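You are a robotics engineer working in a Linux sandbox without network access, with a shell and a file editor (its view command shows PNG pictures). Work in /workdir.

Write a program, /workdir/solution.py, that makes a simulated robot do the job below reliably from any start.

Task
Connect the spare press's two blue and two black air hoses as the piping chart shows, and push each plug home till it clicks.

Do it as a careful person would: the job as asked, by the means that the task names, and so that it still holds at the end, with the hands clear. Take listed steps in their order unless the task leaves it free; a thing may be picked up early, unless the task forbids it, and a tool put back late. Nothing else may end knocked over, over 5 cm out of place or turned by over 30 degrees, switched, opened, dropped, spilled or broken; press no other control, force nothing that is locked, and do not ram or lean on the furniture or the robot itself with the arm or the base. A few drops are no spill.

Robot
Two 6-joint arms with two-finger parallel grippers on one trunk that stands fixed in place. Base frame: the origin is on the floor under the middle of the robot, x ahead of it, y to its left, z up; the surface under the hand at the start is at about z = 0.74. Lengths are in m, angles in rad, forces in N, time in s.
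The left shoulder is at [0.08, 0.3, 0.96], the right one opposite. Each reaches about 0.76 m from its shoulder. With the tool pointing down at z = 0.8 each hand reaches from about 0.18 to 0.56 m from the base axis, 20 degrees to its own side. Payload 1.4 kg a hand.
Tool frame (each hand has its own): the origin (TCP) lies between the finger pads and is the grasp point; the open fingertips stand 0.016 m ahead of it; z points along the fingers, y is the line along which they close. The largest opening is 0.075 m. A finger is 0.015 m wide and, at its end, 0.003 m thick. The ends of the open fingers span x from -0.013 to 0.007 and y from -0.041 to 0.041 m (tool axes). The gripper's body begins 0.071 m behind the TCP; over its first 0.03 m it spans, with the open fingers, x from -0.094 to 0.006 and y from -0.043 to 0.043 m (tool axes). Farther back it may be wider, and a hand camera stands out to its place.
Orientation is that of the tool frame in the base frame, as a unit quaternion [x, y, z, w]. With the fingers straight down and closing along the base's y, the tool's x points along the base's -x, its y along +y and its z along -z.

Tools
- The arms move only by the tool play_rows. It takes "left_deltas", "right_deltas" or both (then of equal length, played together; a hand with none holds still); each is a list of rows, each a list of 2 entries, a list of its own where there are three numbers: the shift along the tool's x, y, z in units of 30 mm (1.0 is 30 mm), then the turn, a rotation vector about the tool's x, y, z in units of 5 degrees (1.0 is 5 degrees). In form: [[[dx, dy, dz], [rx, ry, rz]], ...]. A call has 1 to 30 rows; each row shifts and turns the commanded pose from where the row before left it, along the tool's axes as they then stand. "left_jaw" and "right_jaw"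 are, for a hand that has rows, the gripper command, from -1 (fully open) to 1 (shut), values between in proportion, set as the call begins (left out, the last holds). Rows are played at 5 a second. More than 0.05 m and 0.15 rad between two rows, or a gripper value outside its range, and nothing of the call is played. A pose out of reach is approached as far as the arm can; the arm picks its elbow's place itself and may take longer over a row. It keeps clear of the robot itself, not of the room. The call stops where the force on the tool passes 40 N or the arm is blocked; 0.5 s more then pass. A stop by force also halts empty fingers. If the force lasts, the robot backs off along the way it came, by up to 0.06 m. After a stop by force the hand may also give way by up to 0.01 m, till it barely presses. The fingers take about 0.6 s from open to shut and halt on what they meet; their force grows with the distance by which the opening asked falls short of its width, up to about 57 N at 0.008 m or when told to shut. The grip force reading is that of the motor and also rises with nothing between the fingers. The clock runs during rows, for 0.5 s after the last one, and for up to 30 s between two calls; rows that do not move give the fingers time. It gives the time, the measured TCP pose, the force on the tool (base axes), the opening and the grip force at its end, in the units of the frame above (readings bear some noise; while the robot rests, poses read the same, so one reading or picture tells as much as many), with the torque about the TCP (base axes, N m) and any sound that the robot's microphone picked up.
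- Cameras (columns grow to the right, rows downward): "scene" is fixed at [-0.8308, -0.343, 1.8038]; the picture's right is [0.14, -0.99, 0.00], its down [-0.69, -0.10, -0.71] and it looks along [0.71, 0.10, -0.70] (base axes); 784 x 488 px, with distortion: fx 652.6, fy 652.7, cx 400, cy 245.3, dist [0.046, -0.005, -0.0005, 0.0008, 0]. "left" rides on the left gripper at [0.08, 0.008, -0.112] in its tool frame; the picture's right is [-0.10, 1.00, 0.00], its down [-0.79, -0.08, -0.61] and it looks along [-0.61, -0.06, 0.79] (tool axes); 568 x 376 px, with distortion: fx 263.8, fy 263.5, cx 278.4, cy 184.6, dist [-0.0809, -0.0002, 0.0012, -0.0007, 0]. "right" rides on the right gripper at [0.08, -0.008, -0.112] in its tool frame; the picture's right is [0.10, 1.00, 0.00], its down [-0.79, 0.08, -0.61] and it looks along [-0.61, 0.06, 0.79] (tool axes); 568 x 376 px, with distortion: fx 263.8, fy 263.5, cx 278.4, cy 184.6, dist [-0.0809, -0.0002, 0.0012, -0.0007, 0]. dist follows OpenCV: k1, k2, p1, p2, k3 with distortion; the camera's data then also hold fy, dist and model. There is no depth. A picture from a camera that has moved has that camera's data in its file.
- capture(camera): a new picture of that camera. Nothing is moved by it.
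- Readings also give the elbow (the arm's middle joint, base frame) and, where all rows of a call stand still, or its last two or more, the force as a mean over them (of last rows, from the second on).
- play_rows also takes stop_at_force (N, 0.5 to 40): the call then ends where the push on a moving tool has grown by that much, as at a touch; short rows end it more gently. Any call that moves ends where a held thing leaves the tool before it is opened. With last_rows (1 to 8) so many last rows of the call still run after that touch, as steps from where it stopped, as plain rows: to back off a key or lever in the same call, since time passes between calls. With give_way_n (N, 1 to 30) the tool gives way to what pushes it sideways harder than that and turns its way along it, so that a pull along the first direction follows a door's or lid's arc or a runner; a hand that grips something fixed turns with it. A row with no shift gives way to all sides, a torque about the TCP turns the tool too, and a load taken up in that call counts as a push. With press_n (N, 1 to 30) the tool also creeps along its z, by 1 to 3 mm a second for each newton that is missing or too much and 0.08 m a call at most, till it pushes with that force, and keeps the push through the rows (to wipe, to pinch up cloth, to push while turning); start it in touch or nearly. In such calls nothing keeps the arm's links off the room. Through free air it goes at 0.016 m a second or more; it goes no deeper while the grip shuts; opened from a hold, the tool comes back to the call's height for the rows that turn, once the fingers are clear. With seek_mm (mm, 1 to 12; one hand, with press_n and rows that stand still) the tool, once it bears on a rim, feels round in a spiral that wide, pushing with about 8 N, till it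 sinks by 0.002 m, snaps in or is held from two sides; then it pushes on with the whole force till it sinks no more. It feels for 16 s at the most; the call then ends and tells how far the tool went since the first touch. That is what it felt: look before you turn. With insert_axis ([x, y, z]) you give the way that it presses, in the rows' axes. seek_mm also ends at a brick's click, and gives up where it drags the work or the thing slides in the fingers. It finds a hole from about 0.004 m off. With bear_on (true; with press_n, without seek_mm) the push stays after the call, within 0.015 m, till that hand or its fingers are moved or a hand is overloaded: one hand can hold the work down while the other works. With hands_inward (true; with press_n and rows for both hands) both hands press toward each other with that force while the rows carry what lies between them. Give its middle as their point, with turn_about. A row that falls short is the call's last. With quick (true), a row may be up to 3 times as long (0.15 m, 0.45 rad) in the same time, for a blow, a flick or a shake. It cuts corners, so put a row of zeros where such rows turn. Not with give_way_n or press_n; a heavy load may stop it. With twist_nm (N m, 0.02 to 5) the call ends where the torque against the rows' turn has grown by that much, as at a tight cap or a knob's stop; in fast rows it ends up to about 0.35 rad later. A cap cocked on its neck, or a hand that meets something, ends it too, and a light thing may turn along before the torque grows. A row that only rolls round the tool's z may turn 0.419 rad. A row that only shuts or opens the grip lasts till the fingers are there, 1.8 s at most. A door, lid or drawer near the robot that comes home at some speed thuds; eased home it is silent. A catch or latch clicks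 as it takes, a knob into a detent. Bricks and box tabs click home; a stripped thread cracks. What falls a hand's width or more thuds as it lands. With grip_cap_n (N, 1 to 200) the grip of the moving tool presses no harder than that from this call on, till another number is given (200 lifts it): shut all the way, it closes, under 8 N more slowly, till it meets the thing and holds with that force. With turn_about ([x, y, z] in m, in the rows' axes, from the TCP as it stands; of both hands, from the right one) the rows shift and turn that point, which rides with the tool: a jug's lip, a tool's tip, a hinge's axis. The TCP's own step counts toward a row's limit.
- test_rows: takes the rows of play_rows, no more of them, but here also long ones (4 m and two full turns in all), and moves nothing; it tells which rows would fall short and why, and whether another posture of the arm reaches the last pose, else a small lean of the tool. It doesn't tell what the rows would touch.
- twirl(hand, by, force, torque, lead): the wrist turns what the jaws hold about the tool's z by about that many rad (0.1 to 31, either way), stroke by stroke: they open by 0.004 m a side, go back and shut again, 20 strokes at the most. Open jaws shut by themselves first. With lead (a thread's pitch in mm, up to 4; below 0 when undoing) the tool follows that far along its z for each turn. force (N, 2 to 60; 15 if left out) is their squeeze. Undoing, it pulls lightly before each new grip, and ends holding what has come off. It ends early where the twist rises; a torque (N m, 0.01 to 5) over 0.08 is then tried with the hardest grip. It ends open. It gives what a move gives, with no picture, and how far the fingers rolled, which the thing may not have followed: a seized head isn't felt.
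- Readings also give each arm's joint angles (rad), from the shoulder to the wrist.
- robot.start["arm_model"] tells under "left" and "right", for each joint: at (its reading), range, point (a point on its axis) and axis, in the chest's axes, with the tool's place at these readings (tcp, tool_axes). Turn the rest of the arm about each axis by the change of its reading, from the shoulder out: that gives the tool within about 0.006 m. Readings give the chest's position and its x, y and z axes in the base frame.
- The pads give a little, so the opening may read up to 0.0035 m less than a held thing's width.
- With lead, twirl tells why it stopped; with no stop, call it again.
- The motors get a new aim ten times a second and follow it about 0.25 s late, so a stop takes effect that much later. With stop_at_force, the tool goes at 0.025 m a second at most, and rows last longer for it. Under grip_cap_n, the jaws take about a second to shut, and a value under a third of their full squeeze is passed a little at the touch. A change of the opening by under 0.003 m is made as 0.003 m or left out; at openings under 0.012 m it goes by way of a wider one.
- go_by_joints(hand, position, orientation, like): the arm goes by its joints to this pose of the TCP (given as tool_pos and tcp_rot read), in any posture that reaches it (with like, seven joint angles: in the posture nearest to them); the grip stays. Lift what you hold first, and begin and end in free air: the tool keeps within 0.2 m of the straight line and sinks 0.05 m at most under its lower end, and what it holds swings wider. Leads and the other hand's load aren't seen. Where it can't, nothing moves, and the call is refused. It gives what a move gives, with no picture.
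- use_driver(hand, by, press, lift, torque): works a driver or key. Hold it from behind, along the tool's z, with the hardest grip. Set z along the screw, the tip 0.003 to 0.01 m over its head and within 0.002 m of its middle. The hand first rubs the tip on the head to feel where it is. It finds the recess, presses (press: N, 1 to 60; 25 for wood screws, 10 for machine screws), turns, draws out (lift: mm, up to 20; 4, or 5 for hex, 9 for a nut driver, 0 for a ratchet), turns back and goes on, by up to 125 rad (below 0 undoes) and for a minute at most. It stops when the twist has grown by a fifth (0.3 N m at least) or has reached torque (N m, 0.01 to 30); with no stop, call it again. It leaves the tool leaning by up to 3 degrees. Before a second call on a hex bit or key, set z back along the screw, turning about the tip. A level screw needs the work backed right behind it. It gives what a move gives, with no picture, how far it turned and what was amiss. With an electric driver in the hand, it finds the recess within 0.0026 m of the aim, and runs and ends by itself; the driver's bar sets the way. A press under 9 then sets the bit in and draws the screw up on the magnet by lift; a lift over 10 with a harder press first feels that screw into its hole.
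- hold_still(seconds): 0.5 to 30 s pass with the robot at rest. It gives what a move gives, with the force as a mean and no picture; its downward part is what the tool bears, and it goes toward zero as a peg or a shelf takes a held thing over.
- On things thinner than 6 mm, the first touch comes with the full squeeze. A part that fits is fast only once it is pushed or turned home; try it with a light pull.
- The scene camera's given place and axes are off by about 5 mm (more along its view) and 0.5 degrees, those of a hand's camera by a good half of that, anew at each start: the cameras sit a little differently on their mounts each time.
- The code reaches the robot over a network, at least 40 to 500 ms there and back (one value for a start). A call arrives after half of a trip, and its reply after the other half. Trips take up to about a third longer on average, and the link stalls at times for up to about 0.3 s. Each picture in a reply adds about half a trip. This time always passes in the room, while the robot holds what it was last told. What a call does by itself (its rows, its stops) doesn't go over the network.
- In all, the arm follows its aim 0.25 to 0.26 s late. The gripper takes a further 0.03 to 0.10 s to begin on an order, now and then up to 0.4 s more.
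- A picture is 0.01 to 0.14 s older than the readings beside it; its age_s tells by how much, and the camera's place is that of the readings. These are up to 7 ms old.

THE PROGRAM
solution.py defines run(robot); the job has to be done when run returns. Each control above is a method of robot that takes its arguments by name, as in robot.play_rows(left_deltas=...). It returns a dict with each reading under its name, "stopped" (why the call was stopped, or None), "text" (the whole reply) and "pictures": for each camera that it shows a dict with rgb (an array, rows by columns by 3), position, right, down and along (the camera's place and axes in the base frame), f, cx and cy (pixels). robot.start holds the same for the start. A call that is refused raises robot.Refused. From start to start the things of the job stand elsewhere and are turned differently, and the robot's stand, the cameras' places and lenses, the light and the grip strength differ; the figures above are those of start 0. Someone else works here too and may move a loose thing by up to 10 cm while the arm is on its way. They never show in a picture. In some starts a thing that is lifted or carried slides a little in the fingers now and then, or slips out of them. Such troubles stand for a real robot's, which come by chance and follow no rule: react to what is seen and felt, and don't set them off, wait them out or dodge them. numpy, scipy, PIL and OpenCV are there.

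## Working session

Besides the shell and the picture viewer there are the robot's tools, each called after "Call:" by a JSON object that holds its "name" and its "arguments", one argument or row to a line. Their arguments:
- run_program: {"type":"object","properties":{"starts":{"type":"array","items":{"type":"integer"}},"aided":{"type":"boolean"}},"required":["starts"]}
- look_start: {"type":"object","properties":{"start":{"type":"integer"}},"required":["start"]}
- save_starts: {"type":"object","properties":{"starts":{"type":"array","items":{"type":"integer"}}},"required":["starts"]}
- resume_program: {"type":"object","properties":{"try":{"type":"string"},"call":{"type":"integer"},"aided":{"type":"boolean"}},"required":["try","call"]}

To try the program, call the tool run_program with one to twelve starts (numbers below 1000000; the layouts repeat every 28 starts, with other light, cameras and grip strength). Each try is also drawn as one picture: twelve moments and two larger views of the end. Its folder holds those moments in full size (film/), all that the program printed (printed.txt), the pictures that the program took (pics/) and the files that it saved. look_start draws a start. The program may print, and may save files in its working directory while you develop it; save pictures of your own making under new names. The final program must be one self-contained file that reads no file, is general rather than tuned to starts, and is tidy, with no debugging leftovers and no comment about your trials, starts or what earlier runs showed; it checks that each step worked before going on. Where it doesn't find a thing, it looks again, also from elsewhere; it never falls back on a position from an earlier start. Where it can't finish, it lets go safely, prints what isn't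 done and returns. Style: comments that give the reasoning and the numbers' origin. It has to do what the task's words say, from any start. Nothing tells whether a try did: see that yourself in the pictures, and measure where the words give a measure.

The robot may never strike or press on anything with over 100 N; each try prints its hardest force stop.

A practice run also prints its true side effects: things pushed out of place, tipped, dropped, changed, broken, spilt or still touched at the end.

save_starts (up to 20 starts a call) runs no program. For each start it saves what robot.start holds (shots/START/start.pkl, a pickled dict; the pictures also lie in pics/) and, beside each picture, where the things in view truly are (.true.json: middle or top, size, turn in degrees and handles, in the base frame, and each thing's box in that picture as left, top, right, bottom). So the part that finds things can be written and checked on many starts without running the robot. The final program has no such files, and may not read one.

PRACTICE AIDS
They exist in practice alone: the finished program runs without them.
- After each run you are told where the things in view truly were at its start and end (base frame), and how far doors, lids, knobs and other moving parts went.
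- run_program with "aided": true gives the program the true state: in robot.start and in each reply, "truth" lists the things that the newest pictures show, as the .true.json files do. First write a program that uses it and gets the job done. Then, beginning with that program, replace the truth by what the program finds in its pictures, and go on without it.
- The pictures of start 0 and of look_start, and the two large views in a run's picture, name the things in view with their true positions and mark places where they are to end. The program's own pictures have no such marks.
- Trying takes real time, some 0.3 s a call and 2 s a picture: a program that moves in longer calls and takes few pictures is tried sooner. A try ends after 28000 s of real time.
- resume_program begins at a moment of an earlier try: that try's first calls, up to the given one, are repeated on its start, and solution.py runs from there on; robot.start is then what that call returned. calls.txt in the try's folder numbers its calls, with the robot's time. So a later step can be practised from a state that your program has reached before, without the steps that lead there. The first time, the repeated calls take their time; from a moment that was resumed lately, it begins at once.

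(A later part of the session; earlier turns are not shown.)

View /workdir/runs/080_start223/film.png

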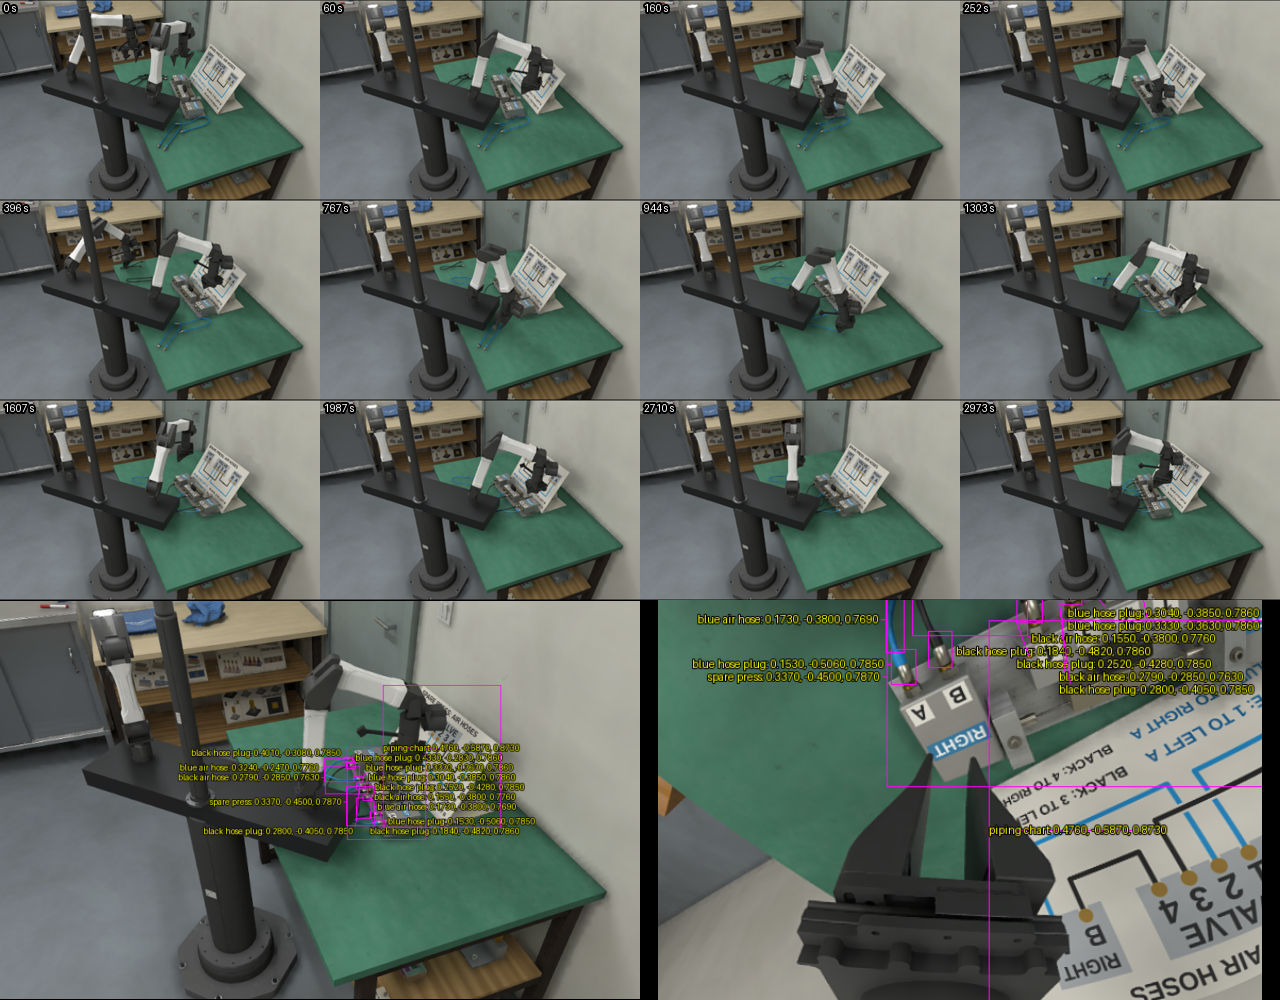

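View /workdir/runs/081_start231/film.png

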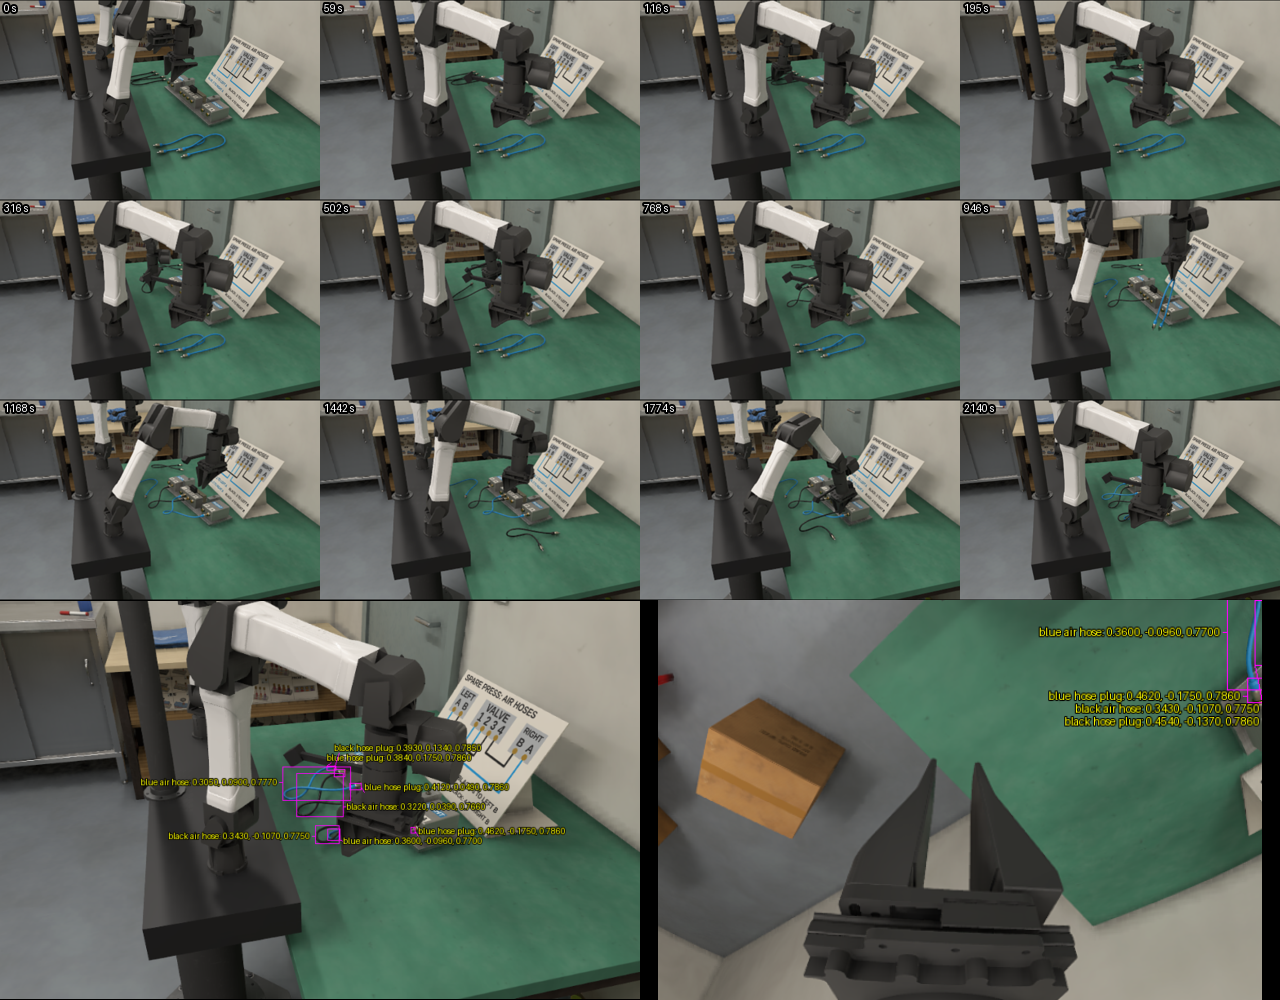

